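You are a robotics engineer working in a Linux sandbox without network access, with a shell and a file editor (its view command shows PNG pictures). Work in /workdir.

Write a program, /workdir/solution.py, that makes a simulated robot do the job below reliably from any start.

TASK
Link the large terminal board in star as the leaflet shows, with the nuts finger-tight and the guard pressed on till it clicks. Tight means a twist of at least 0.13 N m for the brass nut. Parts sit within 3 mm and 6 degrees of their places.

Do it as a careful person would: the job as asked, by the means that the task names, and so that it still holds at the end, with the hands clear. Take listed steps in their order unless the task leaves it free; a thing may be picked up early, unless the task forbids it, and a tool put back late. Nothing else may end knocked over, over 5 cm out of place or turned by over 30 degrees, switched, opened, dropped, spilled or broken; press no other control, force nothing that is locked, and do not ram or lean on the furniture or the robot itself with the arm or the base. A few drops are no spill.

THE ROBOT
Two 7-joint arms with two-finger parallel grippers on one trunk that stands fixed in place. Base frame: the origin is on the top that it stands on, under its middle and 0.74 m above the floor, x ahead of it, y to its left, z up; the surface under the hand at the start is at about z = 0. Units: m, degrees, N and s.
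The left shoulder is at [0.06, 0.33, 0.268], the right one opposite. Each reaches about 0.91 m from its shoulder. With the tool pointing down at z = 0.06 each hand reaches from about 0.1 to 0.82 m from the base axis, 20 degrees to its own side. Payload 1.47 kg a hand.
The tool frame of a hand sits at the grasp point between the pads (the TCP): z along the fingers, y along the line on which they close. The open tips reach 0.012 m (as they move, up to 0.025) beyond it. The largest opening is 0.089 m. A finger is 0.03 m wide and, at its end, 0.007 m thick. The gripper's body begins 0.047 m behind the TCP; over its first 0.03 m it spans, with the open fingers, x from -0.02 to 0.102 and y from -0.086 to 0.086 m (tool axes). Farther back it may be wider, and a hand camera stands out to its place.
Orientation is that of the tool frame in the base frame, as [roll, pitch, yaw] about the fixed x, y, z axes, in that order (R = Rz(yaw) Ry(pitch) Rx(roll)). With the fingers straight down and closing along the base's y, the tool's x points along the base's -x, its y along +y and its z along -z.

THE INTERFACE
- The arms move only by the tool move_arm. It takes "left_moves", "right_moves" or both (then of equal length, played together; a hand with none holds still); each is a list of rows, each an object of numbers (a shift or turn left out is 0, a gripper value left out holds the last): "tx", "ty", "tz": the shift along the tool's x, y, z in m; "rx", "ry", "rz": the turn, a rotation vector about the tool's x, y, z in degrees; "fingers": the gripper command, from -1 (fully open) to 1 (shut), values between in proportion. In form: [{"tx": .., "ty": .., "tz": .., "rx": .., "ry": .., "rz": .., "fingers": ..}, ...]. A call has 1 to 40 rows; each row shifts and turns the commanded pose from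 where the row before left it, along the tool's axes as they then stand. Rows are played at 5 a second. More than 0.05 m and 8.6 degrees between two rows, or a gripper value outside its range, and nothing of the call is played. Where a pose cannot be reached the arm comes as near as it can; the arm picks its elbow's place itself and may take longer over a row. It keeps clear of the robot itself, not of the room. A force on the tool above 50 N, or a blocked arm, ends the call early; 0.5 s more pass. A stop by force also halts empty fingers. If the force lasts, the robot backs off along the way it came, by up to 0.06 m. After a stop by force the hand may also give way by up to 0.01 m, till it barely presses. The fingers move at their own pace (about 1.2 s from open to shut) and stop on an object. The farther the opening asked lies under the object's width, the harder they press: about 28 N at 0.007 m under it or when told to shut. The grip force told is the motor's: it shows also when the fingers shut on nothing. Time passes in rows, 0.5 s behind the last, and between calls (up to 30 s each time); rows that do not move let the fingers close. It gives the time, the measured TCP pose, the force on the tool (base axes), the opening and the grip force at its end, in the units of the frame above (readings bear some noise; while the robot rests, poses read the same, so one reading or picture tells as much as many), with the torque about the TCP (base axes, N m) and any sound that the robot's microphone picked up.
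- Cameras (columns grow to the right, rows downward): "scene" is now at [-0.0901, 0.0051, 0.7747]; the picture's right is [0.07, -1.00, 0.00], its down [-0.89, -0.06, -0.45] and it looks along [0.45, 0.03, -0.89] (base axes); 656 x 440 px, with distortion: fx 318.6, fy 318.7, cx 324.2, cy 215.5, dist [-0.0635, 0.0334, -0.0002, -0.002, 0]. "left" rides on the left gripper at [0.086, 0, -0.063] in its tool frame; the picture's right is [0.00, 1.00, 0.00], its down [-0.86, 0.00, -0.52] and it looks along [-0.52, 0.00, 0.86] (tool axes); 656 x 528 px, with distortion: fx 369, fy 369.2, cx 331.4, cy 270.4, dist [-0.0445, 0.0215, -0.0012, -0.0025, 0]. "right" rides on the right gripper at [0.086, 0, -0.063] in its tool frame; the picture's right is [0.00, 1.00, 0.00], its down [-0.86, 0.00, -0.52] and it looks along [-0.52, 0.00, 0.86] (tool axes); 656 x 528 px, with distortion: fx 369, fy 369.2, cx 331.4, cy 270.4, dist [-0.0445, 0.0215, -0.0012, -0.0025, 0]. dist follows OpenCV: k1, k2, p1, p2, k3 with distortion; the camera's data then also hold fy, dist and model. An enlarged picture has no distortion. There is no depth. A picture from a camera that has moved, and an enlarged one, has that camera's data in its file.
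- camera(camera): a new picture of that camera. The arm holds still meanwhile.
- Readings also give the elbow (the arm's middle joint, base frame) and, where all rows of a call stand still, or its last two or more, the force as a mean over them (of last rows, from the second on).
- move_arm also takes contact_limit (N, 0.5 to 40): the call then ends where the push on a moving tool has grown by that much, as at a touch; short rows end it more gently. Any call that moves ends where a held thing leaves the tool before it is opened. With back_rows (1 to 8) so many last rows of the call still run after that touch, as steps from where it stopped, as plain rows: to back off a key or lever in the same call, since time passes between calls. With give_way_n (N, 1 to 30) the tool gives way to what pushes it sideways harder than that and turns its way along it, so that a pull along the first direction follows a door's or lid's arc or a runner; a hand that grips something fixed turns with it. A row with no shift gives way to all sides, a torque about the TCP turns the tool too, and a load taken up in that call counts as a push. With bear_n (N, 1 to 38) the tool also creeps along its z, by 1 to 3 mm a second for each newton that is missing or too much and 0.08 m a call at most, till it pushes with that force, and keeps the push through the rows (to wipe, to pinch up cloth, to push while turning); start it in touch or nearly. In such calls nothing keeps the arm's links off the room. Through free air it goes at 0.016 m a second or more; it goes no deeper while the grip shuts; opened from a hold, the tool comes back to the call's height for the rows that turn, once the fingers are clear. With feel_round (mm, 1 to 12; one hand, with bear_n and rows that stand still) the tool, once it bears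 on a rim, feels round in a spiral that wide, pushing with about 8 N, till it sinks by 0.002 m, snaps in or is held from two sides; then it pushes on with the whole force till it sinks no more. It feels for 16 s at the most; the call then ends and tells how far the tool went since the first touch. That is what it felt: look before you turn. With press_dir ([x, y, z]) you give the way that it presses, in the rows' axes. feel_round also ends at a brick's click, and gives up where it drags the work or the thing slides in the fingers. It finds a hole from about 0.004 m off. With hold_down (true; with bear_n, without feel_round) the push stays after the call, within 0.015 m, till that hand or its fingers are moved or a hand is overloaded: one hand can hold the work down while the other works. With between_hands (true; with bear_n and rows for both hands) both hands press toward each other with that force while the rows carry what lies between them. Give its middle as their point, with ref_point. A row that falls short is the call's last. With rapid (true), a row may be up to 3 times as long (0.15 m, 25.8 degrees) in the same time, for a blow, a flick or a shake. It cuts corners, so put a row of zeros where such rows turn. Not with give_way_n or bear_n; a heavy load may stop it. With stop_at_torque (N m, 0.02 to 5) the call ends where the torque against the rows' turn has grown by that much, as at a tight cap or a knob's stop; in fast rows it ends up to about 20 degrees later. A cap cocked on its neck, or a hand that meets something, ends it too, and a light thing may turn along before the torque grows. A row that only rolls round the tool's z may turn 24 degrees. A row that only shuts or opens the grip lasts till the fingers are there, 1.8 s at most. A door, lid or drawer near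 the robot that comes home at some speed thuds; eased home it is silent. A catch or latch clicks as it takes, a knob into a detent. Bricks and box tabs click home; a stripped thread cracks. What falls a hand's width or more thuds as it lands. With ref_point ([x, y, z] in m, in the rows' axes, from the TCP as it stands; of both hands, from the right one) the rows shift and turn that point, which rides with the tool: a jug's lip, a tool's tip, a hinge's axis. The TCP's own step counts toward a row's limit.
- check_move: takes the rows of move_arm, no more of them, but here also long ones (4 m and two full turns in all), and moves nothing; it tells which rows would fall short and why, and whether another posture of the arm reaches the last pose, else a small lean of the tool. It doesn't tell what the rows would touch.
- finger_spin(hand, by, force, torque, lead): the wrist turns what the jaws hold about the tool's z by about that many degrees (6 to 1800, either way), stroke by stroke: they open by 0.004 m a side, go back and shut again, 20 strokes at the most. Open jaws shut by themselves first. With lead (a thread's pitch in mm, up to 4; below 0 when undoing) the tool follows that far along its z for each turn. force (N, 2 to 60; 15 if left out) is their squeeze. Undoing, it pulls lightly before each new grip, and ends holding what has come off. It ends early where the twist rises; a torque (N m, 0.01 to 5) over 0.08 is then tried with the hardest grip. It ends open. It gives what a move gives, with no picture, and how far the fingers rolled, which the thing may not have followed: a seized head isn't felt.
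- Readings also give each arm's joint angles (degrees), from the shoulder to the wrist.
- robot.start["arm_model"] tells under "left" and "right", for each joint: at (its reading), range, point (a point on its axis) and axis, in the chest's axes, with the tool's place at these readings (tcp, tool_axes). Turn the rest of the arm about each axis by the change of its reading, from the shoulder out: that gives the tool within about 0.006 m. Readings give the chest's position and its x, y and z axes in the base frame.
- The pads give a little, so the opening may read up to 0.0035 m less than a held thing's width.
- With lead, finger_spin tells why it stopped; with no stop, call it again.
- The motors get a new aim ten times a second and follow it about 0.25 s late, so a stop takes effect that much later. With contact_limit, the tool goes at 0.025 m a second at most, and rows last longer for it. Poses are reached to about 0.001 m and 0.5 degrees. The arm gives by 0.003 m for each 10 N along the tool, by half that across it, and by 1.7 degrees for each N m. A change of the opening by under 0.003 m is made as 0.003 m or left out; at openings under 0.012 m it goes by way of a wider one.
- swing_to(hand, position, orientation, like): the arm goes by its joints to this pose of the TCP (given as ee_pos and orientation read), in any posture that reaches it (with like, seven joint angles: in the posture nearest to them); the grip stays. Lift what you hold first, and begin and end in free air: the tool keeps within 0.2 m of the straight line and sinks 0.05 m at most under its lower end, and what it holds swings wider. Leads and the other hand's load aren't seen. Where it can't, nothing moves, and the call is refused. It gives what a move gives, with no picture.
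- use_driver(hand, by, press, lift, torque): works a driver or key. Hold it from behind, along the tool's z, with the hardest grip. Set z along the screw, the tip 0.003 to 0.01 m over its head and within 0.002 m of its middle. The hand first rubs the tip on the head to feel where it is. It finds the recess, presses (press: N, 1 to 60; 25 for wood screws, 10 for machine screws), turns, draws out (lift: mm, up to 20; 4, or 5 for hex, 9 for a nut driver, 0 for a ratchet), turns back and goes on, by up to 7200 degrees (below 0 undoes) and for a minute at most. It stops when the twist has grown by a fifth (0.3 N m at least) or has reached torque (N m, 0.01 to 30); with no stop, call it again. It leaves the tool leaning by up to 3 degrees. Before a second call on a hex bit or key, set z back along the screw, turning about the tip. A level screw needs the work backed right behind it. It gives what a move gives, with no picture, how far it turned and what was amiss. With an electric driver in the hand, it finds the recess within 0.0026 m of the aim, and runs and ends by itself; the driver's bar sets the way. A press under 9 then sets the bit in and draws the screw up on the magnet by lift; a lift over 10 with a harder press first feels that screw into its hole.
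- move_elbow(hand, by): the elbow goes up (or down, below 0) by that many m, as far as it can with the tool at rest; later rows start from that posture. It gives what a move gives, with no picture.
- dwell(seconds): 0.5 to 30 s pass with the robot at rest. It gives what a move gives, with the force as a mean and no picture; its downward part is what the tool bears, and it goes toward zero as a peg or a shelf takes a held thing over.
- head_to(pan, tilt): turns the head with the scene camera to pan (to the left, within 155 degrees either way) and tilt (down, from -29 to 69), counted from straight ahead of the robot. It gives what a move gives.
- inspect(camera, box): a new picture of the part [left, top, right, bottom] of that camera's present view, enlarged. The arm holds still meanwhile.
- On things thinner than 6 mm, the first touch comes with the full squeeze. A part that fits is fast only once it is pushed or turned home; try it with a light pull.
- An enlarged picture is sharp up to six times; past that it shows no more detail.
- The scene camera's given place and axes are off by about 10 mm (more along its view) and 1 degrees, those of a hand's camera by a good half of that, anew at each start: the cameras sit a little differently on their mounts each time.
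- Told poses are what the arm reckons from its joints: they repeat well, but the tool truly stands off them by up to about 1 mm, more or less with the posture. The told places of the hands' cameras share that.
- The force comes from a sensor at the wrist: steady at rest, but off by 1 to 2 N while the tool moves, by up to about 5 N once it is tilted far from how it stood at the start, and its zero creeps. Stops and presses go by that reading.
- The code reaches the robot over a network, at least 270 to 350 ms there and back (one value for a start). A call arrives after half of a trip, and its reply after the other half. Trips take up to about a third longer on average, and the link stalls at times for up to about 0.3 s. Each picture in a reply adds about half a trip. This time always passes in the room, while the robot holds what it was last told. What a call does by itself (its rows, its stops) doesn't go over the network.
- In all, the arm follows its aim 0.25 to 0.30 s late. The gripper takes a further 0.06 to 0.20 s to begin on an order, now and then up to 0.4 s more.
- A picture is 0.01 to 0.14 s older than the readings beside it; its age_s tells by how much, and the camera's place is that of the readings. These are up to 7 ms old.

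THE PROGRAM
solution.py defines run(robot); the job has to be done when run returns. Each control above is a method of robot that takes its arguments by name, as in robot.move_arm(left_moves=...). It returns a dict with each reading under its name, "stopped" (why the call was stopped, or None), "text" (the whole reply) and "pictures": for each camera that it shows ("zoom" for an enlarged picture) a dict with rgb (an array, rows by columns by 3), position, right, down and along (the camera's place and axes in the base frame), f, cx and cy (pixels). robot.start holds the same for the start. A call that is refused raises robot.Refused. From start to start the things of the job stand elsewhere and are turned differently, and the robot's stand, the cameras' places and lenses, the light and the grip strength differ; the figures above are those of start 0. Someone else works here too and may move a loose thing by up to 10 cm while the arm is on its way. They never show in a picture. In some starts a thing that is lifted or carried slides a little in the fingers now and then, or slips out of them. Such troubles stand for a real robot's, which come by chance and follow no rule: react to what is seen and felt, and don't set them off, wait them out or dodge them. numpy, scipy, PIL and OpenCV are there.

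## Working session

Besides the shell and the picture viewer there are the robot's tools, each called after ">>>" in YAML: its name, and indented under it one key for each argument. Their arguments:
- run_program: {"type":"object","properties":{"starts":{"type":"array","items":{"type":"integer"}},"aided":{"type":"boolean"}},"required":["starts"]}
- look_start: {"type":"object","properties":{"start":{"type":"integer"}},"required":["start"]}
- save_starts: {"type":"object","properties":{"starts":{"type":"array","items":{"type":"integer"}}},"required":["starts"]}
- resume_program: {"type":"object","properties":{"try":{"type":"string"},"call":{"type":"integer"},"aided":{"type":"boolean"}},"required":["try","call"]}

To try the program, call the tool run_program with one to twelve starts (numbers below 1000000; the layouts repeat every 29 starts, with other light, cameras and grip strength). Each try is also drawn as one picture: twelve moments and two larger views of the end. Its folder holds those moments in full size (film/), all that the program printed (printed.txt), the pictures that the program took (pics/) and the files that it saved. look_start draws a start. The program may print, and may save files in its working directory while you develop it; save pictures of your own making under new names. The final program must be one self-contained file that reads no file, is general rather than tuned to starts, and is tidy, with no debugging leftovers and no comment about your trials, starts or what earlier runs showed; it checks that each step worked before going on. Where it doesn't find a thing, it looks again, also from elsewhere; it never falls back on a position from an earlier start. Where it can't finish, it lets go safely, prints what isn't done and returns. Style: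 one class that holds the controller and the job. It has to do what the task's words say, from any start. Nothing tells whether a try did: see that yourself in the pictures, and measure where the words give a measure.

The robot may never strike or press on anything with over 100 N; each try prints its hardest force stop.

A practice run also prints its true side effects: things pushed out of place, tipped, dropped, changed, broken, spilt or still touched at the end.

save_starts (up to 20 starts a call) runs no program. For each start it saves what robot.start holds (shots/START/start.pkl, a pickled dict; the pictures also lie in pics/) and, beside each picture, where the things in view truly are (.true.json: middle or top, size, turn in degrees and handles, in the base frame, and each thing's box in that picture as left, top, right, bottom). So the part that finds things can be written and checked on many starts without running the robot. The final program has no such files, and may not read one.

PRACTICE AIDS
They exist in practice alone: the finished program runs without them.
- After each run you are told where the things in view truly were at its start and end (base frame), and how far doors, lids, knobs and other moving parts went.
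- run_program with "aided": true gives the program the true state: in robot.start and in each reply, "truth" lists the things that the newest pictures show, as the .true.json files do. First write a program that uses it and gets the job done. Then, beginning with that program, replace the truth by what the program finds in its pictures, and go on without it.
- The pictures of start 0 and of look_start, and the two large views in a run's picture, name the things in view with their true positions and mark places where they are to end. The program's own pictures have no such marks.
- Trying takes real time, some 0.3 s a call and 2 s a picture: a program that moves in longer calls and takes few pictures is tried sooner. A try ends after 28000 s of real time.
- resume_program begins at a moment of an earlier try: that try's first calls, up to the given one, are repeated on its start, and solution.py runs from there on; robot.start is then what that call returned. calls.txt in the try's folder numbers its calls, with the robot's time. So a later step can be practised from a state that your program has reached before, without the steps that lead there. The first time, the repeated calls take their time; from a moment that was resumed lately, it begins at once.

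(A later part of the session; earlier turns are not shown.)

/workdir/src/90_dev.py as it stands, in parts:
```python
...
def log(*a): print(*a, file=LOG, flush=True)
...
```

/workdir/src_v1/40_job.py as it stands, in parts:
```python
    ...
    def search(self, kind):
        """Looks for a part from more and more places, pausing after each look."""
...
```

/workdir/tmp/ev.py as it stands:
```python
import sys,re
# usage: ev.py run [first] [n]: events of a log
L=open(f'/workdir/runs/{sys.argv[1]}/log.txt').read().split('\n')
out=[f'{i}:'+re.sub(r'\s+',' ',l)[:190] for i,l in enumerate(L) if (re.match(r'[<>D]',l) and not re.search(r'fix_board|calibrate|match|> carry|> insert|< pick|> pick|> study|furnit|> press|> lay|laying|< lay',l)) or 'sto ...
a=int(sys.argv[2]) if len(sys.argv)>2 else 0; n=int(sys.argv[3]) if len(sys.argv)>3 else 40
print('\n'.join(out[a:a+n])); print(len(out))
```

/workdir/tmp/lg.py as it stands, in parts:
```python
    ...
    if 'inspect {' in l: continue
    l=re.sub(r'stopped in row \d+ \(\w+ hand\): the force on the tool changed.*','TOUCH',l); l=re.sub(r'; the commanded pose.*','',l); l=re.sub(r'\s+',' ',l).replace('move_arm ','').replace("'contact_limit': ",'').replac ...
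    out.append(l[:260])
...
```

>>> run_program:
  starts: [206,213,214,215,217,218,219,220,221,222,223,224]
  aided: true

```text
start 206: the program ran to its end; ended at 891 s after 241 calls; force stops 0; side effects: none; picture: runs/026_start206/film.png
truly, at the start (base frame, m): star link middle [0.29, 0.11, 0.018], turned 0.0 degrees; phase barrier middle [0.245, -0.302, 0.03], turned -90.0 degrees; phase barrier middle [0.245, -0.358, 0.03], turned -90.0 degrees; brass nut middle [0.265, 0.196, 0.005], turned 107.0 degrees; brass nut middle [0.341, 0.301, 0.005], turned 31.0 degrees; brass nut middle [0.214, 0.162, 0.005], turned 124.0 degrees; finger guard middle [0.225, -0.445, 0.016], turned -13.0 degrees; leaflet middle [0.568, -0.02, 0.133], turned -73.0 degrees
truly, at the end (base frame, m): star link middle [0.333, -0.101, 0.046], turned -90.0 degrees; phase barrier middle [0.285, -0.077, 0.06], turned -90.0 degrees; phase barrier middle [0.285, -0.122, 0.06], turned -90.0 degrees; brass nut middle [0.332, -0.1, 0.052], turned 166.0 degrees; brass nut middle [0.332, -0.145, 0.052], turned -88.0 degrees; brass nut middle [0.332, -0.055, 0.052], turned 107.0 degrees; finger guard middle [0.332, -0.1, 0.052], turned 90.0 degrees
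The board is linked in star.
t 890.9 calls 241 astray []

start 213: the program ran to its end; ended at 949 s after 248 calls; force stops 0; side effects: none; picture: runs/026_start213/film.png
truly, at the start (base frame, m): star link middle [0.29, 0.21, 0.018], turned 0.0 degrees; phase barrier middle [0.245, -0.202, 0.03], turned -90.0 degrees; phase barrier middle [0.245, -0.258, 0.03], turned -90.0 degrees; brass nut middle [0.385, 0.193, 0.005], turned -134.0 degrees; brass nut middle [0.203, 0.234, 0.005], turned 72.0 degrees; brass nut middle [0.317, 0.158, 0.005], turned -78.0 degrees; finger guard middle [0.131, -0.021, 0.016], turned -146.0 degrees; leaflet middle [0.546, 0.137, 0.133], turned -89.0 degrees
truly, at the end (base frame, m): star link middle [0.333, -0.001, 0.046], turned -90.0 degrees; phase barrier middle [0.285, 0.022, 0.06], turned -90.0 degrees; phase barrier middle [0.285, -0.023, 0.06], turned -90.0 degrees; brass nut middle [0.332, 0.0, 0.052], turned -133.0 degrees; brass nut middle [0.332, -0.045, 0.052], turned 42.0 degrees; brass nut middle [0.332, 0.045, 0.052], turned 104.0 degrees; finger guard middle [0.332, 0.0, 0.052], turned -90.0 degrees
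The board is linked in star.
t 949.1 calls 248 astray []

start 214: the program ran to its end; ended at 900 s after 243 calls; force stops 1, the hardest at 51 N; side effects: none; picture: runs/026_start214/film.png
truly, at the start (base frame, m): star link middle [0.29, 0.16, 0.018], turned 0.0 degrees; phase barrier middle [0.245, -0.252, 0.03], turned -90.0 degrees; phase barrier middle [0.245, -0.308, 0.03], turned -90.0 degrees; brass nut middle [0.139, -0.015, 0.005], turned -87.0 degrees; brass nut middle [0.14, 0.108, 0.005], turned -10.0 degrees; brass nut middle [0.348, 0.343, 0.005], turned 104.0 degrees; finger guard middle [0.446, -0.043, 0.016], turned -76.0 degrees; leaflet middle [0.661, -0.063, 0.133], turned -97.0 degrees
truly, at the end (base frame, m): star link middle [0.332, -0.05, 0.046], turned -90.0 degrees; phase barrier middle [0.285, -0.027, 0.06], turned -90.0 degrees; phase barrier middle [0.285, -0.072, 0.06], turned -90.0 degrees; brass nut middle [0.333, -0.005, 0.052], turned -167.0 degrees; brass nut middle [0.333, -0.05, 0.052], turned -13.0 degrees; brass nut middle [0.333, -0.095, 0.052], turned 105.0 degrees; finger guard middle [0.332, -0.05, 0.052], turned 90.0 degrees
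The board is linked in star.
t 899.8 calls 243 astray []

start 215: the program ran to its end; ended at 960 s after 247 calls; force stops 0; side effects: none; picture: runs/026_start215/film.png
truly, at the start (base frame, m): star link middle [0.29, 0.16, 0.018], turned 0.0 degrees; phase barrier middle [0.245, -0.252, 0.03], turned -90.0 degrees; phase barrier middle [0.245, -0.308, 0.03], turned -90.0 degrees; brass nut middle [0.17, -0.119, 0.005], turned -112.0 degrees; brass nut middle [0.302, 0.113, 0.005], turned -120.0 degrees; brass nut middle [0.43, 0.022, 0.005], turned 41.0 degrees; finger guard middle [0.339, -0.359, 0.016], turned -173.0 degrees; leaflet middle [0.617, -0.067, 0.133], turned -104.0 degrees
truly, at the end (base frame, m): star link middle [0.332, -0.05, 0.046], turned -90.0 degrees; phase barrier middle [0.285, -0.028, 0.06], turned -90.0 degrees; phase barrier middle [0.285, -0.073, 0.06], turned -90.0 degrees; brass nut middle [0.332, -0.05, 0.052], turned -131.0 degrees; brass nut middle [0.332, -0.095, 0.052], turned 76.0 degrees; brass nut middle [0.332, -0.005, 0.052], turned -14.0 degrees; finger guard middle [0.332, -0.05, 0.052], turned -90.0 degrees
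The board is linked in star.
t 959.5 calls 247 astray []

start 217: the program ran to its end; ended at 1248 s after 448 calls; force stops 2, the hardest at 50 N; side effects: none; picture: runs/026_start217/film.png
truly, at the start (base frame, m): star link middle [0.34, 0.26, 0.018], turned 0.0 degrees; phase barrier middle [0.295, -0.152, 0.03], turned -90.0 degrees; phase barrier middle [0.295, -0.208, 0.03], turned -90.0 degrees; brass nut middle [0.495, 0.41, 0.005], turned 31.0 degrees; brass nut middle [0.464, 0.187, 0.005], turned -36.0 degrees; brass nut middle [0.334, 0.399, 0.005], turned 9.0 degrees; finger guard middle [0.53, 0.005, 0.016], turned 19.0 degrees; leaflet middle [0.722, 0.017, 0.133], turned -92.0 degrees
truly, at the end (base frame, m): star link middle [0.383, 0.05, 0.046], turned -90.0 degrees; phase barrier middle [0.335, 0.073, 0.06], turned -90.0 degrees; phase barrier middle [0.335, 0.027, 0.06], turned -90.0 degrees; brass nut middle [0.382, 0.005, 0.052], turned -78.0 degrees; brass nut middle [0.382, 0.095, 0.052], turned -133.0 degrees; brass nut middle [0.382, 0.05, 0.052], turned -76.0 degrees; finger guard middle [0.382, 0.05, 0.052], turned 90.0 degrees
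The board is linked in star.
t 1247.8 calls 448 astray []

start 218: the program ran to its end; ended at 969 s after 244 calls; force stops 1, the hardest at 58 N; side effects: none; picture: runs/026_start218/film.png
truly, at the start (base frame, m): star link middle [0.34, 0.11, 0.018], turned 0.0 degrees; phase barrier middle [0.295, -0.302, 0.03], turned -90.0 degrees; phase barrier middle [0.295, -0.358, 0.03], turned -90.0 degrees; brass nut middle [0.301, 0.194, 0.005], turned 39.0 degrees; brass nut middle [0.467, 0.058, 0.005], turned 46.0 degrees; brass nut middle [0.38, 0.198, 0.005], turned 130.0 degrees; finger guard middle [0.519, -0.425, 0.016], turned -178.0 degrees; leaflet middle [0.647, -0.131, 0.133], turned -94.0 degrees
truly, at the end (base frame, m): star link middle [0.383, -0.101, 0.046], turned -90.0 degrees; phase barrier middle [0.335, -0.077, 0.06], turned -90.0 degrees; phase barrier middle [0.335, -0.122, 0.06], turned -91.0 degrees; brass nut middle [0.382, -0.145, 0.052], turned -21.0 degrees; brass nut middle [0.382, -0.055, 0.052], turned 43.0 degrees; brass nut middle [0.382, -0.1, 0.052], turned 46.0 degrees; finger guard middle [0.382, -0.1, 0.052], turned -90.0 degrees
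The board is linked in star.
t 969.1 calls 244 astray []

start 219: the program ran to its end; ended at 950 s after 246 calls; force stops 0; side effects: none; picture: runs/026_start219/film.png
truly, at the start (base frame, m): star link middle [0.34, 0.06, 0.018], turned 0.0 degrees; phase barrier middle [0.295, -0.352, 0.03], turned -90.0 degrees; phase barrier middle [0.295, -0.408, 0.03], turned -90.0 degrees; brass nut middle [0.302, 0.114, 0.005], turned -166.0 degrees; brass nut middle [0.188, 0.09, 0.005], turned -164.0 degrees; brass nut middle [0.483, -0.117, 0.005], turned 30.0 degrees; finger guard middle [0.452, -0.361, 0.016], turned -167.0 degrees; leaflet middle [0.727, -0.187, 0.133], turned -91.0 degrees
truly, at the end (base frame, m): star link middle [0.382, -0.149, 0.046], turned -90.0 degrees; phase barrier middle [0.335, -0.128, 0.06], turned -90.0 degrees; phase barrier middle [0.335, -0.173, 0.06], turned -90.0 degrees; brass nut middle [0.382, -0.15, 0.052], turned -134.0 degrees; brass nut middle [0.382, -0.195, 0.052], turned 164.0 degrees; brass nut middle [0.382, -0.105, 0.052], turned -15.0 degrees; finger guard middle [0.382, -0.15, 0.052], turned -90.0 degrees
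The board is linked in star.
t 949.7 calls 246 astray []

start 220: the program ran to its end; ended at 965 s after 273 calls; force stops 0; side effects: none; picture: runs/026_start220/film.png
truly, at the start (base frame, m): star link middle [0.34, 0.26, 0.018], turned 0.0 degrees; phase barrier middle [0.295, -0.152, 0.03], turned -90.0 degrees; phase barrier middle [0.295, -0.208, 0.03], turned -90.0 degrees; brass nut middle [0.183, 0.055, 0.005], turned -43.0 degrees; brass nut middle [0.252, 0.249, 0.005], turned -70.0 degrees; brass nut middle [0.388, 0.323, 0.005], turned 96.0 degrees; finger guard middle [0.41, -0.152, 0.016], turned 45.0 degrees; leaflet middle [0.595, -0.061, 0.133], turned -90.0 degrees
truly, at the end (base frame, m): star link middle [0.382, 0.05, 0.046], turned -90.0 degrees; phase barrier middle [0.335, 0.073, 0.06], turned -90.0 degrees; phase barrier middle [0.335, 0.027, 0.06], turned -90.0 degrees; brass nut middle [0.382, 0.095, 0.052], turned -77.0 degrees; brass nut middle [0.382, 0.05, 0.052], turned -135.0 degrees; brass nut middle [0.382, 0.005, 0.052], turned 42.0 degrees; finger guard middle [0.383, 0.05, 0.052], turned 90.0 degrees
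  return _methods._mean(a, axis=axis, dtype=dtype,
  ret = ret.dtype.type(ret / rcount)
The board is linked in star.
t 964.4 calls 273 astray []

start 221: the program ran to its end; ended at 934 s after 247 calls; force stops 1, the hardest at 53 N; side effects: none; picture: runs/026_start221/film.png
truly, at the start (base frame, m): star link middle [0.34, 0.11, 0.018], turned 0.0 degrees; phase barrier middle [0.295, -0.302, 0.03], turned -90.0 degrees; phase barrier middle [0.295, -0.358, 0.03], turned -90.0 degrees; brass nut middle [0.427, 0.217, 0.005], turned -45.0 degrees; brass nut middle [0.208, -0.022, 0.005], turned 152.0 degrees; brass nut middle [0.486, 0.036, 0.005], turned -94.0 degrees; finger guard middle [0.472, -0.396, 0.016], turned -99.0 degrees; leaflet middle [0.665, -0.047, 0.133], turned -97.0 degrees
truly, at the end (base frame, m): star link middle [0.382, -0.1, 0.046], turned -90.0 degrees; phase barrier middle [0.335, -0.077, 0.06], turned -90.0 degrees; phase barrier middle [0.335, -0.122, 0.06], turned -90.0 degrees; brass nut middle [0.382, -0.145, 0.052], turned -136.0 degrees; brass nut middle [0.382, -0.055, 0.052], turned 168.0 degrees; brass nut middle [0.382, -0.1, 0.052], turned -136.0 degrees; finger guard middle [0.382, -0.1, 0.052], turned 91.0 degrees
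The board is linked in star.
t 934.1 calls 247 astray []

start 222: the program ran to its end; ended at 932 s after 241 calls; force stops 0; side effects: none; picture: runs/026_start222/film.png
truly, at the start (base frame, m): star link middle [0.34, 0.21, 0.018], turned 0.0 degrees; phase barrier middle [0.295, -0.202, 0.03], turned -90.0 degrees; phase barrier middle [0.295, -0.258, 0.03], turned -90.0 degrees; brass nut middle [0.437, 0.18, 0.005], turned 36.0 degrees; brass nut middle [0.45, 0.279, 0.005], turned -75.0 degrees; brass nut middle [0.228, 0.036, 0.005], turned -96.0 degrees; finger guard middle [0.104, -0.053, 0.016], turned 64.0 degrees; leaflet middle [0.679, -0.094, 0.133], turned -83.0 degrees
truly, at the end (base frame, m): star link middle [0.383, 0.0, 0.046], turned -90.0 degrees; phase barrier middle [0.335, 0.022, 0.06], turned -90.0 degrees; phase barrier middle [0.335, -0.023, 0.06], turned -90.0 degrees; brass nut middle [0.382, 0.0, 0.052], turned -31.0 degrees; brass nut middle [0.382, -0.045, 0.052], turned -138.0 degrees; brass nut middle [0.382, 0.045, 0.052], turned -77.0 degrees; finger guard middle [0.382, 0.0, 0.052], turned 90.0 degrees
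The board is linked in star.
t 932.2 calls 241 astray []

start 223: the program ran to its end; ended at 961 s after 244 calls; force stops 0; side effects: none; picture: runs/026_start223/film.png
truly, at the start (base frame, m): star link middle [0.24, 0.16, 0.018], turned 0.0 degrees; phase barrier middle [0.195, -0.252, 0.03], turned -90.0 degrees; phase barrier middle [0.195, -0.308, 0.03], turned -90.0 degrees; brass nut middle [0.354, 0.139, 0.005], turned -48.0 degrees; brass nut middle [0.281, 0.212, 0.005], turned 165.0 degrees; brass nut middle [0.209, 0.114, 0.005], turned -42.0 degrees; finger guard middle [0.344, -0.334, 0.016], turned 157.0 degrees; leaflet middle [0.528, -0.006, 0.133], turned -86.0 degrees
truly, at the end (base frame, m): star link middle [0.283, -0.049, 0.046], turned -90.0 degrees; phase barrier middle [0.235, -0.028, 0.06], turned -90.0 degrees; phase barrier middle [0.235, -0.072, 0.06], turned -90.0 degrees; brass nut middle [0.282, -0.05, 0.052], turned 167.0 degrees; brass nut middle [0.282, -0.095, 0.052], turned 167.0 degrees; brass nut middle [0.282, -0.005, 0.052], turned 163.0 degrees; finger guard middle [0.282, -0.05, 0.052], turned -89.0 degrees
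The board is linked in star.
t 961.2 calls 244 astray []

start 224: the program ran to its end; ended at 942 s after 243 calls; force stops 0; side effects: none; picture: runs/026_start224/film.png
truly, at the start (base frame, m): star link middle [0.24, 0.11, 0.018], turned 0.0 degrees; phase barrier middle [0.195, -0.302, 0.03], turned -90.0 degrees; phase barrier middle [0.195, -0.358, 0.03], turned -90.0 degrees; brass nut middle [0.128, 0.01, 0.005], turned -172.0 degrees; brass nut middle [0.355, 0.165, 0.005], turned 118.0 degrees; brass nut middle [0.262, 0.065, 0.005], turned 128.0 degrees; finger guard middle [0.388, -0.322, 0.016], turned 31.0 degrees; leaflet middle [0.591, -0.167, 0.133], turned -81.0 degrees
truly, at the end (base frame, m): star link middle [0.283, -0.1, 0.046], turned -90.0 degrees; phase barrier middle [0.235, -0.078, 0.06], turned -90.0 degrees; phase barrier middle [0.235, -0.123, 0.06], turned -90.0 degrees; brass nut middle [0.282, -0.1, 0.052], turned 107.0 degrees; brass nut middle [0.282, -0.145, 0.052], turned 45.0 degrees; brass nut middle [0.282, -0.055, 0.052], turned -15.0 degrees; finger guard middle [0.282, -0.1, 0.052], turned 90.0 degrees
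The board is linked in star.
t 941.5 calls 243 astray []
```

```bash
cd /workdir; for s in 214 217 218 221; do echo == $s; grep -n -B3 -A2 'passed its limit' runs/026_start$s/log.txt | sed 's/stops so far[^,]*, the hardest at//; s/the commanded pose.*//' | cut -c1-260; done
```

```text
== 214
343-  #232 t876 move_arm r [1]  [333.6 -49.5  95.  -90.1  -0.2  -0.1] F [-0.3  0.1 -0.6] g0.0 
344-  #233 t877 move_arm r [2] {'contact_limit': 8} [333.4 -49.6  95.2 -89.6   0.3   0.3] F [ 0.   0.3 -0.8] g0.0 
345-  #234 t879 move_arm r [3] {'contact_limit': 3} [333.1 -48.3  91.5 -89.6  -0.2  -0.2] F [0.1 0.1 0.5] g0.0 ["stopped in row 3 (right hand): the force on the tool changed by as much as was asked; 
346:  #235 t880 move_arm r [10] {'bear_n': 36} [333.8 -48.2  91.4 -89.4  -0.5  -0.5] F [-0.9 -0.9  2.7] g0.0 [' 51 N', 'stopped in row 4 (right hand): the force on the tool passed its limit at 51 N (the readings are from after the stop); 
347-  #236 t882 move_arm r [1]  [333.4 -47.7 105.1 -89.5  -0.5  -0.5] F [-0.1  0.5 -0.6] g0.0 [' 51 N']
348-  #237 t883 move_arm r [2] {'contact_limit': 8} [333.1 -49.3  99.7 -89.5   0.1  -0.1] F [ 0.1  0.5 -0.6] g0.0 [' 51 N']
== 217
370-  #280 t957 move_arm r [13]  [334.4  27.  141.5 180.   -0.1   0.4] F [ 0.7 -0.1 -0.2] g0.0 
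371-  #281 t959 move_arm r [2] {'contact_limit': 8} [334.8  27.2 116.6 180.   -0.1  -0.2] F [0.5 0.2 0.1] g0.0 
372-  #282 t960 move_arm r [3] {'contact_limit': 3} [335.2  27.1 108.6 180.    0.   -0.2] F [0.6 0.1 0.6] g0.0 ["stopped in row 3 (right hand): the force on the tool changed by as much as was asked; 
373:  #283 t962 move_arm r [10] {'bear_n': 15} [335.3  29.6 108.7 180.   -0.1  -0.2] F [ 0.4 -0.2  0.2] g0.0 [' 50 N', 'stopped in row 4 (right hand): the force on the tool passed its limit at 50 N (the readings are from after the stop); 
374-  #284 t963 move_arm r [1]  [335.1  29.2 121.6 180.    0.   -0.2] F [ 0.5  0.1 -0.4] g0.0 [' 50 N']
375-  #285 t964 move_arm r [2] {'contact_limit': 8} [335.1  27.2 116.8 180.   -0.1  -0.2] F [ 0.3  0.2 -0.3] g0.0 [' 50 N']
376-  #286 t966 move_arm r [3] {'contact_limit': 3} [335.4  26.9 108.7 180.    0.    0.3] F [0.7 0.2 0.7] g0.0 [' 50 N', "stopped in row 3 (right hand): the force on the tool changed by as much as was asked; 
377:  #287 t967 move_arm r [10] {'bear_n': 22} [ 335.6   30.1  108.8 -179.9    0.1    0.2] F [-0.1 -0.2  2.1] g0.0 [' 50 N', 'stopped in row 4 (right hand): the force on the tool passed its limit at 50 N (the readings are from after the stop); 
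378-  #288 t968 move_arm r [1]  [ 335.5   30.1  121.8 -179.9    0.1    0.2] F [ 0.4  0.2 -0.2] g0.0 [' 50 N']
379-  #289 t969 move_arm r [2] {'contact_limit': 8} [ 335.1   27.4  116.7 -179.9    0.     0.2] F [0.4 0.3 0. ] g0.0 [' 50 N']
== 218
343-  #233 t943 move_arm r [1]  [ 381.9 -100.   126.6  -90.3   -0.2   -0.1] F [0.6 0.3 0.2] g0.0 
344-  #234 t945 move_arm r [2] {'contact_limit': 8} [ 382.2 -100.2  100.3  -90.4    0.3   -0. ] F [ 0.9 -0.1  0.6] g0.0 
345-  #235 t947 move_arm r [3] {'contact_limit': 3} [381.2 -99.4  92.1 -90.3  -0.2  -0.1] F [0.2 0.7 1.1] g0.0 ["stopped in row 3 (right hand): the force on the tool changed by as much as was asked; 
346:  #236 t948 move_arm r [10] {'bear_n': 30} [382.8 -98.7  91.2 -90.1  -0.8  -0.8] F [-1.  -0.5  4. ] g0.0 ['heard: snap', ' 58 N', 'stopped in row 3 (right hand): the force on the tool passed its limit at 58 N (the readings are from after the stop); 
347-  #237 t950 move_arm r [1]  [382.1 -99.  105.1 -90.2  -0.8  -0.7] F [0.7 0.3 0.2] g0.0 [' 58 N']
348-  #238 t951 move_arm r [2] {'contact_limit': 8} [381.8 -98.8 100.3 -90.1   0.   -0.1] F [0.8 0.4 0.4] g0.0 [' 58 N']
== 221
348-  #236 t910 move_arm r [1]  [383.7 -99.9  97.9 -89.9   0.1   0.1] F [-0.1 -0.1  0.5] g0.0 
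349-  #237 t911 move_arm r [2] {'contact_limit': 8} [383.8 -99.8  98.  -90.4   0.1   0.1] F [-0.1 -0.4  0. ] g0.0 
350-  #238 t912 move_arm r [3] {'contact_limit': 3} [ 383.7 -100.9   91.6  -90.4    0.     0.1] F [-0.2 -0.3  0.9] g0.0 ["stopped in row 3 (right hand): the force on the tool changed by as much as was asked; 
351:  #239 t914 move_arm r [10] {'bear_n': 36} [ 384.3 -100.8   91.5  -90.3   -0.5   -0.6] F [-1.8 -1.1  4.1] g0.0 [' 53 N', 'stopped in row 4 (right hand): the force on the tool passed its limit at 53 N (the readings are from after the stop); 
352-  #240 t915 move_arm r [1]  [ 384.2 -100.8  104.6  -90.3   -0.5   -0.4] F [-0.2 -0.2  0.2] g0.0 [' 53 N']
353-  #241 t916 move_arm r [2] {'contact_limit': 8} [384.3 -99.8 100.9 -90.3  -0.   -0.4] F [0.  0.1 0. ] g0.0 [' 53 N']
```

```bash
cd /workdir; for s in 217 220; do echo == $s; python3 tmp/ev.py 026_start$s 0 400 | grep -v -E 'check_hold|insert = True|press_home = True|spin_nut|screw_home|stopped in|carry = \[' | cut -c1-170; done; grep -n 'nan' runs/026_start220/log.txt | cut -c1-200
```

```text
== 217
31:> fit link [22.5 0. 45.5 90. 0. 0. ]
54:< plan_grasp link = left cost 14 gap 34 grip 0 [340. 260.2 34. 180. 0. 0. ] (0.6s)
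58:< settle link = [0.79, [340.2 259.9 17.5 -0.3 0. 0. ]] err [ 0.2 -0.1 -0.5] yaw -0.3 tilt 0 (0.2s)
59:< plan_grasp link = left cost 14 gap 34 grip 0 [340.2 259.9 34. 179.7 0. 0. ] (0.7s)
65:< take link = True (0.0s)
83:< seen_at link = [-0.4 -0.7 2.3 0. 1.6 1. ] q 0.58 (0.2s)
84:< fit = None [('link', [0.383, 0.05, 0.046], -90.0, 0)] (5.7s)
85:> fit nut [22.5 45. 52. 0. 0. 0. ]
87:< plan_grasp nut = left cost 8 gap 29 grip 0 [ 471.6 190.2 27. -156. 0. 0. ] (4.7s)
92:< settle nut = [0.91, [464.3 186.7 5. 23.8 0. 0. ]] err [ 0.3 -0.3 0. ] yaw -0.2 tilt 0 (0.1s)
93:< plan_grasp nut = left cost 4 gap 29 grip 0 [ 471.6 189.9 27. -156.2 0. 0. ] (4.5s)
99:< take nut = True (0.0s)
126:< seen_at nut = [ -0.2 0.3 -0.4 -13.1 -0. -0.2] q 0.77 (0.2s)
128:< fit = None [('nut', [0.495, 0.41, 0.005], 31.0, 0), ('nut', [0.383, 0.095, 0.052], -133.0, 0), ('nut', [0.334, 0.399, 0.005], 9.0, 0)] (11.0s)
129:> fit nut [22.5 0. 52. 0. 0. 0. ]
131:< plan_grasp nut = left cost 1 gap 29 grip 0 [ 334.1 399.4 27. -171.3 0. 0. ] (0.9s)
136:< settle nut = [0.91, [334.3 398.6 5. 8.1 0. 0. ]] err [ 0.3 -0.4 0. ] yaw -0.9 tilt 0 (0.1s)
137:< plan_grasp nut = left cost 0 gap 29 grip 0 [ 334.3 398.6 27. -171.9 0. 0. ] (0.9s)
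143:< take nut = True (0.0s)
170:< seen_at nut = [-0.6 -0. -0.7 43.9 -0.5 0. ] q 0.78 (0.2s)
172:< fit = None [('nut', [0.495, 0.41, 0.005], 31.0, 0), ('nut', [0.383, 0.095, 0.052], -133.0, 0), ('nut', [0.383, 0.05, 0.052], -76.0, 0)] (3.7s)
173:> fit nut [ 22.5 -45. 52. 0. 0. 0. ]
175:< plan_grasp nut = left cost 1 gap 29 grip 0 [ 494.9 409.7 27. -148.6 0. 0. ] (0.6s)
180:< settle nut = [0.89, [495.3 409.3 5. 31.3 0. 0. ]] err [ 0.3 -0.7 0. ] yaw 0.3 tilt 0 (0.1s)
181:< plan_grasp nut = left cost 1 gap 29 grip 0 [ 495.3 409.3 27. -148.6 0. 0. ] (0.6s)
187:< take nut = True (0.0s)
214:< seen_at nut = [-0.7 -0. -0.8 42. -0.1 -0.3] q 0.78 (0.2s)
216:< fit = None [('nut', [0.382, 0.005, 0.052], -78.0, 0), ('nut', [0.382, 0.095, 0.052], -133.0, 0), ('nut', [0.382, 0.05, 0.052], -76.0, 0)] (3.1s)
217:> fit barrier [-25. 22.5 60. 0. 0. 0. ]
223:< plan_grasp barrier = right cost 3 gap 16 grip 0 [ 295.2 -152.5 63. 179.8 0. 0. ] (1.7s)
228:< settle barrier = [0.92, [ 295. -152.6 30. -0.1 0. 0. ]] err [ 0. -0.6 0. ] yaw -0.1 tilt 0 (0.1s)
229:< plan_grasp barrier = right cost 2 gap 16 grip 0 [ 295. -152.6 63. 179.9 0. 0. ] (1.6s)
235:< take barrier = True (0.0s)
261:< seen_at barrier = [ 0.5 -0.1 0.9 0.3 -0.3 -0.2] q 0.90 (0.2s)
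262:< fit = None [('barrier', [0.335, 0.073, 0.06], -90.0, 0), ('barrier', [0.295, -0.208, 0.03], -90.0, 0)] (4.6s)
263:> fit barrier [-25. -22.5 60. 0. 0. 0. ]
265:< plan_grasp barrier = right cost 2 gap 16 grip 0 [ 295.1 -208.5 63. 179.9 0. 0. ] (1.2s)
270:< settle barrier = [0.89, [ 294.8 -208.6 30. -0.1 0. 0. ]] err [-0.2 -0.6 0. ] yaw -0.1 tilt 0 (0.1s)
271:< plan_grasp barrier = right cost 1 gap 16 grip 0 [ 294.8 -208.6 63. 179.9 0. 0. ] (1.2s)
277:< take barrier = True (0.0s)
281:< carry = None (0.1s)
304:< study = [326.6 -25.6 34.6 179.3 -0.7 42.5] err [-0.4 -0.6 -0.4] yaw -0.7 tilt 42 q [0.67, 0.83] (8.0s)
305:< plan_grasp barrier = right cost 139 gap 52 grip 3 [326.6 -20.1 59.7 89.3 -15. -0. ] (1.7s)
312:< take barrier = True (0.0s)
343:< study = [ 438.9 -170.3 1.8 20. 0.3 -89.8] err [-0.1 -0.3 -0.2] yaw 63.0 tilt 90 q [0.91, 0.91] (8.1s)
344:< plan_grasp barrier = right cost 91 gap 52 grip 1 [ 435. -159.6 28.5 110. 44. 0. ] (0.3s)
351:< take barrier = True (0.0s)
364: #277 t950 move_arm r [10] {'bear_n': 14, 'feel_round': 3} [335.4 1.3 71.4 90.4 -48.2 -0.7] F [0.4 0. 1.1] g40.0 ['the right tool went since the first touch: [0.0005,
380:< press_home = False (0.1s)
403:< study = [335. 26.8 59.6 179.5 0.2 0.9] err [ 0. -0.2 -0.4] yaw -0.5 tilt 0 q [0.65, 0.74] (8.3s)
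404:< plan_grasp barrier = right cost 5 gap 16 grip 0 [335. 26.8 92.6 179.5 0. 0. ] (2.1s)
411:< take barrier = True (0.0s)
437:< seen_at barrier = [ 0.5 -0.3 0.9 0.3 -0.6 -0. ] q 0.89 (0.1s)
438:< fit = None [('barrier', [0.335, 0.073, 0.06], -90.0, 0), ('barrier', [0.335, 0.027, 0.06], -90.0, 0)] (33.0s)
439:> fit guard [22.5 0. 51.5 90. 0. 0. ]
441:< plan_grasp guard = right cost 16 gap 43 grip 0 [ 490.2 -9.1 38.5 -161.3 0. 0. ] (0.5s)
445:< settle guard = [0.67, [529.3 3.7 15.5 18.7 0. 0. ]] err [-0.7 -1.3 -0.5] yaw -0.3 tilt 0 (0.1s)
446:< plan_grasp guard = right cost 15 gap 43 grip 0 [ 489.5 -9.8 38.5 -161.3 0. 0. ] (0.5s)
452:< take guard = True (0.0s)
456:< carry = None (0.1s)
479:< study = [539.4 14.3 15.3 52.7 -0.4 -90.6] err [ 0.4 -0.7 0.3] yaw -0.3 tilt 90 q [0.8, 0.78] (9.7s)
480:< plan_grasp guard = right cost 75 gap 43 grip 2 [ 539.4 14.3 47.8 -127.3 0. 0. ] (0.2s)
487:< take guard = True (0.0s)
518:< study = [ 441.4 -180.1 14.4 -159.9 -0. -0.2] err [ 0.4 -1.1 -1.6] yaw 0.1 tilt 0 q [0.89, 0.71] (10.6s)
519:< plan_grasp guard = right cost 5 gap 43 grip 0 [ 441.4 -180.1 37.4 -159.9 0. 0. ] (0.4s)
526:< take guard = True (0.0s)
554:< seen_at guard = [ 0.4 0.3 2.3 -0.1 -0.4 1. ] q 0.68 (0.1s)
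555:< fit = None [('guard', [0.382, 0.05, 0.052], 90.0, 0)] (23.9s)
108
== 220
32:> fit link [22.5 0. 45.5 90. 0. 0. ]
65:< plan_grasp link = left cost 14 gap 34 grip 0 [ 340.2 259.6 34. -179.9 0. 0. ] (0.8s)
69:< settle link = [0.74, [339.8 259.6 17.5 -0. 0. 0. ]] err [-0.2 -0.4 -0.5] yaw -0.0 tilt 0 (0.2s)
70:< plan_grasp link = left cost 14 gap 34 grip 0 [339.8 259.6 34. 180. 0. 0. ] (0.7s)
76:< take link = True (0.0s)
94:< seen_at link = [-1.3 0.2 3.7 0.2 2.1 0.6] q 0.69 (0.2s)
95:< fit = None [('link', [0.382, 0.05, 0.046], -90.0, 0)] (7.1s)
96:> fit nut [22.5 45. 52. 0. 0. 0. ]
98:< plan_grasp nut = left cost 7 gap 29 grip 0 [142.7 62.7 27. 138. 0. 0. ] (3.0s)
103:< settle nut = [0.00, [149.7 55.8 5. 28.1 0. 0. ]] err [-33.3 0.8 0. ] yaw 11.1 tilt 0 (0.0s)
106:< plan_grasp nut = left cost 1 gap 29 grip 0 [182.4 54.3 27. 137. 0. 0. ] (3.0s)
111:< settle nut = [0.82, [182.7 54.2 5. 17.3 0. 0. ]] err [-0.3 -0.8 0. ] yaw 0.3 tilt 0 (0.1s)
112:< plan_grasp nut = left cost 1 gap 29 grip 0 [182.7 54.2 27. 137.2 0. 0. ] (3.1s)
118:< take nut = True (0.0s)
145:< seen_at nut = [-0.9 -0.1 -1.2 4.9 -0.2 0.2] q 0.75 (0.2s)
147:< fit = None [('nut', [0.383, 0.095, 0.052], -77.0, 0), ('nut', [0.252, 0.249, 0.005], -70.0, 0), ('nut', [0.388, 0.323, 0.005], 96.0, 0)] (11.5s)
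148:> fit nut [22.5 0. 52. 0. 0. 0. ]
150:< plan_grasp nut = left cost 24 gap 29 grip 0 [211.9 252. 30. 171.8 -15. 0. ] (1.4s)
155:< settle nut = [0.00, [212.4 253.3 5. 34.9 0. 0. ]] err [-39.6 4.3 0. ] yaw -15.1 tilt 0 (0.0s)
158:< plan_grasp nut = left cost 6 gap 29 grip 0 [252.2 249. 27. 169.9 0. 0. ] (2.4s)
163:< settle nut = [0.84, [252.3 249.2 5. 50.1 0. 0. ]] err [0.3 0.2 0. ] yaw 0.1 tilt 0 (0.1s)
164:< plan_grasp nut = left cost 6 gap 29 grip 0 [252.3 249.2 27. 170.1 0. 0. ] (2.4s)
170:< take nut = True (0.0s)
183: #133 t409 move_arm l [10] {'bear_n': 14, 'feel_round': 3} [382.3 50.2 82.1 120.5 0.2 -0.7] F [-0.6 0.2 0. ] g16.8 ['the left tool went since the first touch: [-0.001
198:< seen_at nut = [-0.4 0.5 -0.8 44.7 0.2 -0.3] q 0.83 (0.2s)
200:< fit = None [('nut', [0.383, 0.095, 0.052], -77.0, 0), ('nut', [0.383, 0.05, 0.052], -135.0, 0), ('nut', [0.388, 0.323, 0.005], 96.0, 0)] (8.5s)
201:> fit nut [ 22.5 -45. 52. 0. 0. 0. ]
203:< plan_grasp nut = left cost 1 gap 29 grip 0 [344.7 325.6 27. 153.4 0. 0. ] (1.9s)
208:< settle nut = [0.00, [345.7 328.3 5. 40.2 0. 0. ]] err [-42.3 5.3 0. ] yaw 4.2 tilt 0 (0.0s)
211:< plan_grasp nut = left cost 3 gap 29 grip 0 [387.6 322.2 27. 155.6 0. 0. ] (1.7s)
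216:< settle nut = [0.83, [387.8 322.1 5. 35.6 0. 0. ]] err [-0.2 -0.9 0. ] yaw -0.4 tilt 0 (0.1s)
217:< plan_grasp nut = left cost 3 gap 29 grip 0 [387.8 322.1 27. 155.5 0. 0. ] (1.6s)
223:< take nut = True (0.0s)
250:< seen_at nut = [-0.4 0.5 -1. 41.9 0.2 -0.3] q 0.69 (0.2s)
252:< fit = None [('nut', [0.382, 0.095, 0.052], -77.0, 0), ('nut', [0.382, 0.05, 0.052], -135.0, 0), ('nut', [0.382, 0.005, 0.052], 42.0, 0)] (7.4s)
253:> fit barrier [-25. 22.5 60. 0. 0. 0. ]
259:< plan_grasp barrier = right cost 3 gap 16 grip 0 [ 263.1 -145.4 63. -179.4 0. 0. ] (1.9s)
264:< settle barrier = [0.11, [ 264.5 -144.8 30. 1.2 0. 0. ]] err [-30.5 7.2 0. ] yaw 1.2 tilt 0 (0.1s)
265:< plan_grasp barrier = right cost 2 gap 16 grip 0 [ 295.2 -151.6 63. -180. 0. 0. ] (2.2s)
270:< settle barrier = [0.93, [ 295.2 -151.6 30. 0. 0. 0. ]] err [0.2 0.4 0. ] yaw 0.0 tilt 0 (0.1s)
271:< plan_grasp barrier = right cost 2 gap 16 grip 0 [ 295.2 -151.6 63. -180. 0. 0. ] (2.1s)
277:< take barrier = True (0.0s)
304:< seen_at barrier = [ 0.2 -0.2 0.6 -0. -0.3 0.1] q 0.86 (0.1s)
305:< fit = None [('barrier', [0.335, 0.073, 0.06], -90.0, 0), ('barrier', [0.295, -0.208, 0.03], -90.0, 0)] (7.9s)
306:> fit barrier [-25. -22.5 60. 0. 0. 0. ]
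308:< plan_grasp barrier = right cost 2 gap 16 grip 0 [ 264. -200.7 63. -179.6 0. 0. ] (1.3s)
313:< settle barrier = [0.10, [ 264.6 -199.8 30. 0.7 0. 0. ]] err [-30.4 8.2 0. ] yaw 0.7 tilt 0 (0.1s)
314:< plan_grasp barrier = right cost 1 gap 16 grip 0 [ 295.3 -207.6 63. -179.9 0. 0. ] (1.5s)
319:< settle barrier = [0.91, [ 295.4 -207.4 30. 0. 0. 0. ]] err [0.4 0.6 0. ] yaw 0.0 tilt 0 (0.1s)
320:< plan_grasp barrier = right cost 1 gap 16 grip 0 [ 295.4 -207.4 63. -180. 0. 0. ] (1.4s)
326:< take barrier = True (0.0s)
339: #232 t892 move_arm r [10] {'bear_n': 14, 'feel_round': 3} [ 335.6 26.9 93.6 -179.8 0.3 0.1] F [0. 0.7 2.5] g3.9 ['the right tool went since the first touch: [-0.0007
353:< seen_at barrier = [ 0.2 -0.3 0.4 0.1 -0.2 0.2] q 0.83 (0.2s)
354:< fit = None [('barrier', [0.335, 0.073, 0.06], -90.0, 0), ('barrier', [0.335, 0.027, 0.06], -90.0, 0)] (5.8s)
355:> fit guard [22.5 0. 51.5 90. 0. 0. ]
357:< plan_grasp guard = right cost 3 gap 43 grip 0 [ 375.3 -142.9 38.5 -134.5 0. 0. ] (0.6s)
361:< settle guard = [0.27, [ 386.9 -130.7 15.5 44.8 0. 0. ]] err [-23.1 21.3 -0.5] yaw -0.2 tilt 0 (0.1s)
362:< plan_grasp guard = right cost 23 gap 43 grip 0 [ 380.8 -180.2 38.5 -135.6 0. 0. ] (0.5s)
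366:< settle guard = [0.80, [ 411.1 -150.8 15.5 44.6 0. 0. ]] err [ 1.1 1.2 -0.5] yaw -0.4 tilt 0 (0.1s)
367:< plan_grasp guard = right cost 23 gap 43 grip 0 [ 381.2 -180.3 38.5 -135.4 0. 0. ] (0.6s)
373:< take guard = True (0.0s)
401:< seen_at guard = [-0.2 0. 4.6 -0.1 2.5 -0.3] q 0.73 (0.2s)
402:< fit = None [('guard', [0.383, 0.05, 0.052], 90.0, 0)] (3.7s)
96
```

```bash
cd /workdir; for d in runs/026_* runs/019_*; do echo -n "${d#runs/} "; awk '/> fit guard/{f=1} f' $d/log.txt | grep -E 'bear_n|snap' | grep -v feel_round | sed -E "s/.*move_arm . \[[0-9]+\] +(\{[^}]*\})? *\[ *[-0-9.]+ +[-0-9.]+ +([0-9.]+).*g[0-9.]+ /\1 z\2 /; s/stopped in row (.).*limit at ([0-9]+) N.*/STOP \2/; s/'stops so far[^']*'//; s/stopped in row.*/touch/" | tr '\n' '|'; echo; done; sed -n '/> fit guard/,$p' runs/026_start214/log.txt | sed -n '19,45p' | sed 's/stops so far[^,]*, the hardest at//; s/the commanded pose.*//; s/stopped in.*as was asked/touch/' | cut -c1-200; grep fix_board runs/026_start217/log.txt | cut -c1-70 | tr '\n' ' ' | sed 's/< fix_board = None board//g; s/mount[^<]*\[[^]]*\]//g' | cut -c1-900
```

```text
026_start206 {'bear_n': 30} z90.8 ['heard: snap']|
026_start213 {'bear_n': 30} z90.8 ['heard: snap']|
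026_start214 {'bear_n': 30} z90.9 |{'bear_n': 36} z91.4 [, 'STOP 51|
026_start215 {'bear_n': 30} z91.1 ['heard: snap']|
026_start217 {'bear_n': 30} z91.2 ['heard: snap', ]|
026_start218 {'bear_n': 30} z91.2 ['heard: snap', , 'STOP 58|
026_start219 {'bear_n': 30} z91.2 ['heard: snap']|
026_start220 {'bear_n': 30} z90.9 ['heard: snap']|
026_start221 {'bear_n': 30} z91.1 |{'bear_n': 36} z91.5 [, 'STOP 53|
026_start222 {'bear_n': 30} z91.1 ['heard: snap']|
026_start223 {'bear_n': 30} z90.8 ['heard: snap']|
026_start224 {'bear_n': 30} z90.8 |{'bear_n': 36} z90.9 |
019_start116 {'bear_n': 30} z90.8 ['heard: snap']|
019_start117 {'bear_n': 30} z90.9 ['heard: snap']|
019_start118 {'bear_n': 30} z91.4 ['heard: snap']|
019_start120 {'bear_n': 30} z90.8 ['heard: snap']|
019_start121 {'bear_n': 30} z90.4 ['heard: snap']|
019_start122 {'bear_n': 30} z90.8 ['heard: snap']|
019_start123 {'bear_n': 30} z94.9 |{'bear_n': 36} z94.6 |{'bear_n': 30} z91.1 ['heard: snap']|
019_start124 {'bear_n': 30} z91.1 ['heard: snap']|
019_start125 {'bear_n': 30} z91. ['heard: snap']|
019_start129 {'bear_n': 30} z90.8 ['heard: snap']|
019_start143 {'bear_n': 30} z90.3 ['heard: snap']|
019_start144 {'bear_n': 30} z91.1 ['heard: snap']|
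< carry = [ 22.5   0.   51.5 -90.    0.    0. ]  (0.1s)
> insert [ 22.5   0.   51.5 -90.    0.    0. ]
  #222 camera {'camera': 'right'}
< fix_board = None board [310.7 -49.3   0.1   0.3   0.    0. ] mount [ 3.1 -6.   3.2 -0.2  0.6  0.3] (0.0s)
< check_hold = None moved [ 0. -0.  0.  0.  0.  0.] err [-0.2 -0.1 -0.1] yaw 0.4 tilt 0 (1.0s)
  #223 t859 move_arm r [2] {'contact_limit': 8} [332.9 -50.1 104.8 -89.6  -0.3  -0. ] F [ 0.1  0.5 -1. ] g30.4 
  #224 t861 move_arm r [6] {'contact_limit': 4} [333.3 -49.   85.  -89.6   0.3  -0. ] F [ 0.   0.4 -1.4] g30.4 ["touch; 
  #225 t864 move_arm r [10] {'bear_n': 14, 'feel_round': 3} [332.7 -50.5  74.3 -89.6   0.   -0.1] F [-0.2  0.7 -0.1] g30.4 ['the right tool went since the first touch: [-0.0004, -0.0012, -0.0057]', 'h
< insert = True  (1.1s)
  #226 t866 move_arm r [1]  [332.6 -50.5  74.2 -89.6   0.   -0.1] F [ 0.   0.5 -0.8] g39.6 
> press_home guard [22.5  0.  51.5 90.   0.   0. ] [30, 36]
  #227 t867 move_arm r [2]  [332.6 -50.2 126.6 -89.6   0.    0. ] F [ 0.3  0.8 -0.9] g39.6 
  #228 t868 move_arm r [1]  [333.4 -49.2 126.9 -89.6   0.    0. ] F [ 0.   0.6 -0.7] g0.0 
  #229 t871 move_arm r [2] {'contact_limit': 8} [332.6 -49.5  99.7 -89.6   0.   -0.1] F [ 0.   0.6 -0.7] g0.0 
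  #230 t872 move_arm r [3] {'contact_limit': 3} [334.1 -49.2  91.4 -90.1   0.   -0.1] F [-0.4  0.1  0.2] g0.0 ["touch; 
  #231 t875 move_arm r [10] {'bear_n': 30} [334.3 -49.   90.9 -90.1  -0.3  -0.2] F [ -9.3 -11.2  30.7] g0.0 
  #232 t876 move_arm r [1]  [333.6 -49.5  95.  -90.1  -0.2  -0.1] F [-0.3  0.1 -0.6] g0.0 
  #233 t877 move_arm r [2] {'contact_limit': 8} [333.4 -49.6  95.2 -89.6   0.3   0.3] F [ 0.   0.3 -0.8] g0.0 
  #234 t879 move_arm r [3] {'contact_limit': 3} [333.1 -48.3  91.5 -89.6  -0.2  -0.2] F [0.1 0.1 0.5] g0.0 ["touch; 
  #235 t880 move_arm r [10] {'bear_n': 36} [333.8 -48.2  91.4 -89.4  -0.5  -0.5] F [-0.9 -0.9  2.7] g0.0 [' 51 N', 'stopped in row 4 (right hand): the force on the tool passed its limit at 51 N (the r
  #236 t882 move_arm r [1]  [333.4 -47.7 105.1 -89.5  -0.5  -0.5] F [-0.1  0.5 -0.6] g0.0 [' 51 N']
  #237 t883 move_arm r [2] {'contact_limit': 8} [333.1 -49.3  99.7 -89.5   0.1  -0.1] F [ 0.1  0.5 -0.6] g0.0 [' 51 N']
  #238 t884 move_arm r [3] {'contact_limit': 3} [333.8 -49.8  91.5 -90.    0.1  -0.1] F [0. 0. 0.] g0.0 [' 51 N', "touch; 
< press_home = True  (0.0s)
  #239 t886 move_arm r [2]  [333.  -49.1 149.4 -90.    0.1   0. ] F [-0.1  0.6 -0.5] g0.0 [' 51 N']
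  #240 t888 move_arm r [1]  [333.1 -49.  149.3 -90.    0.1   0. ] F [-0.2  0.5 -0.7] g88.7 [' 51 N']
  #241 camera {'camera': 'right'}
 [360.   49.8   0.3  -0.2   0.    0. ]  mount [ 
```

```bash
cd /workdir; python3 - <<'EOF'
import re,glob,numpy as np
for f in sorted(glob.glob('runs/026_*/log.txt')):
    B=np.array([[float(v) for v in re.search(r'board \[([^\]]*)\]',l).group(1).split()] for l in open(f) if l.startswith('< fix_board')])
    L=open(f).read()
    rough=[float(v) for v in re.search(r'find_furniture = None board \[([^\]]*)\]',L).group(1).split()]
    print(f[5:17], 'z', B[:,2].tolist(), 'rough err', np.round(rough[:2]-B[0,:2]))
EOF
grep -c snap runs/026_start214/log.txt runs/026_start221/log.txt runs/026_start224/log.txt
```

```text
026_start206 z [0.3, 0.3, 0.2, -0.2, 0.1, 0.1, 0.3, -0.1, 0.0, -0.4, -0.1, -0.2, -0.1, -0.3] rough err [-10.   0.]
026_start213 z [-0.4, -0.3, -0.1, -0.2, -0.2, -0.2, -0.3, -0.3, 0.1, 0.1, 0.2, 0.0, 0.0, -0.1] rough err [-5.  4.]
026_start214 z [0.1, 0.2, 0.2, 0.2, 0.3, 0.1, 0.3, 0.0, 0.1, -0.3, -0.2, -0.1, 0.1, -0.2] rough err [-2. 10.]
026_start215 z [0.2, 0.0, 0.1, 0.1, -0.1, 0.0, 0.0, 0.1, 0.0, -0.0, 0.1, 0.1, 0.3, 0.3] rough err [ -6. -14.]
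026_start217 z [0.3, 0.1, 0.1, 0.2, 0.4, -0.1, 0.3, 0.0, -0.9, -0.9, -0.9, -0.7, -0.3, -0.4, -0.5] rough err [-12.   2.]
026_start218 z [0.2, 0.1, 0.3, 0.0, 0.2, 0.2, 0.5, 0.2, -0.0, -0.2, 0.3, 0.2, 0.2, 0.1] rough err [-8.  4.]
026_start219 z [0.5, 0.3, 0.5, 0.4, 0.5, 0.2, 0.3, 0.2, 0.1, -0.1, 0.2, 0.1, -0.2, -0.2] rough err [ 3. -6.]
026_start220 z [-0.2, 0.1, -0.2, -0.0, 0.0, -0.1, -0.0, -0.2, -0.1, 0.1, 0.2, 0.0, 0.1, 0.0] rough err [-36.   6.]
026_start221 z [0.3, -0.1, 0.3, 0.2, 0.2, 0.2, 0.1, 0.1, 0.0, -0.1, 0.2, 0.2, 0.3, 0.2] rough err [ 1. 12.]
026_start222 z [0.2, 0.1, 0.2, 0.4, 0.1, 0.1, 0.3, 0.3, 0.5, 0.4, 0.4, 0.3, 0.5, 0.1] rough err [ 11. -15.]
026_start223 z [0.1, 0.0, 0.3, 0.2, 0.1, 0.2, -0.0, 0.2, -0.2, -0.2, -0.1, -0.2, -0.1, -0.0] rough err [  0. -14.]
026_start224 z [0.0, -0.2, 0.1, -0.0, -0.0, 0.0, -0.0, -0.1, 0.2, -0.0, -0.0, -0.1, 0.2, 0.2] rough err [-7.  4.]
runs/026_start214/log.txt:1
runs/026_start221/log.txt:1
runs/026_start224/log.txt:1
```

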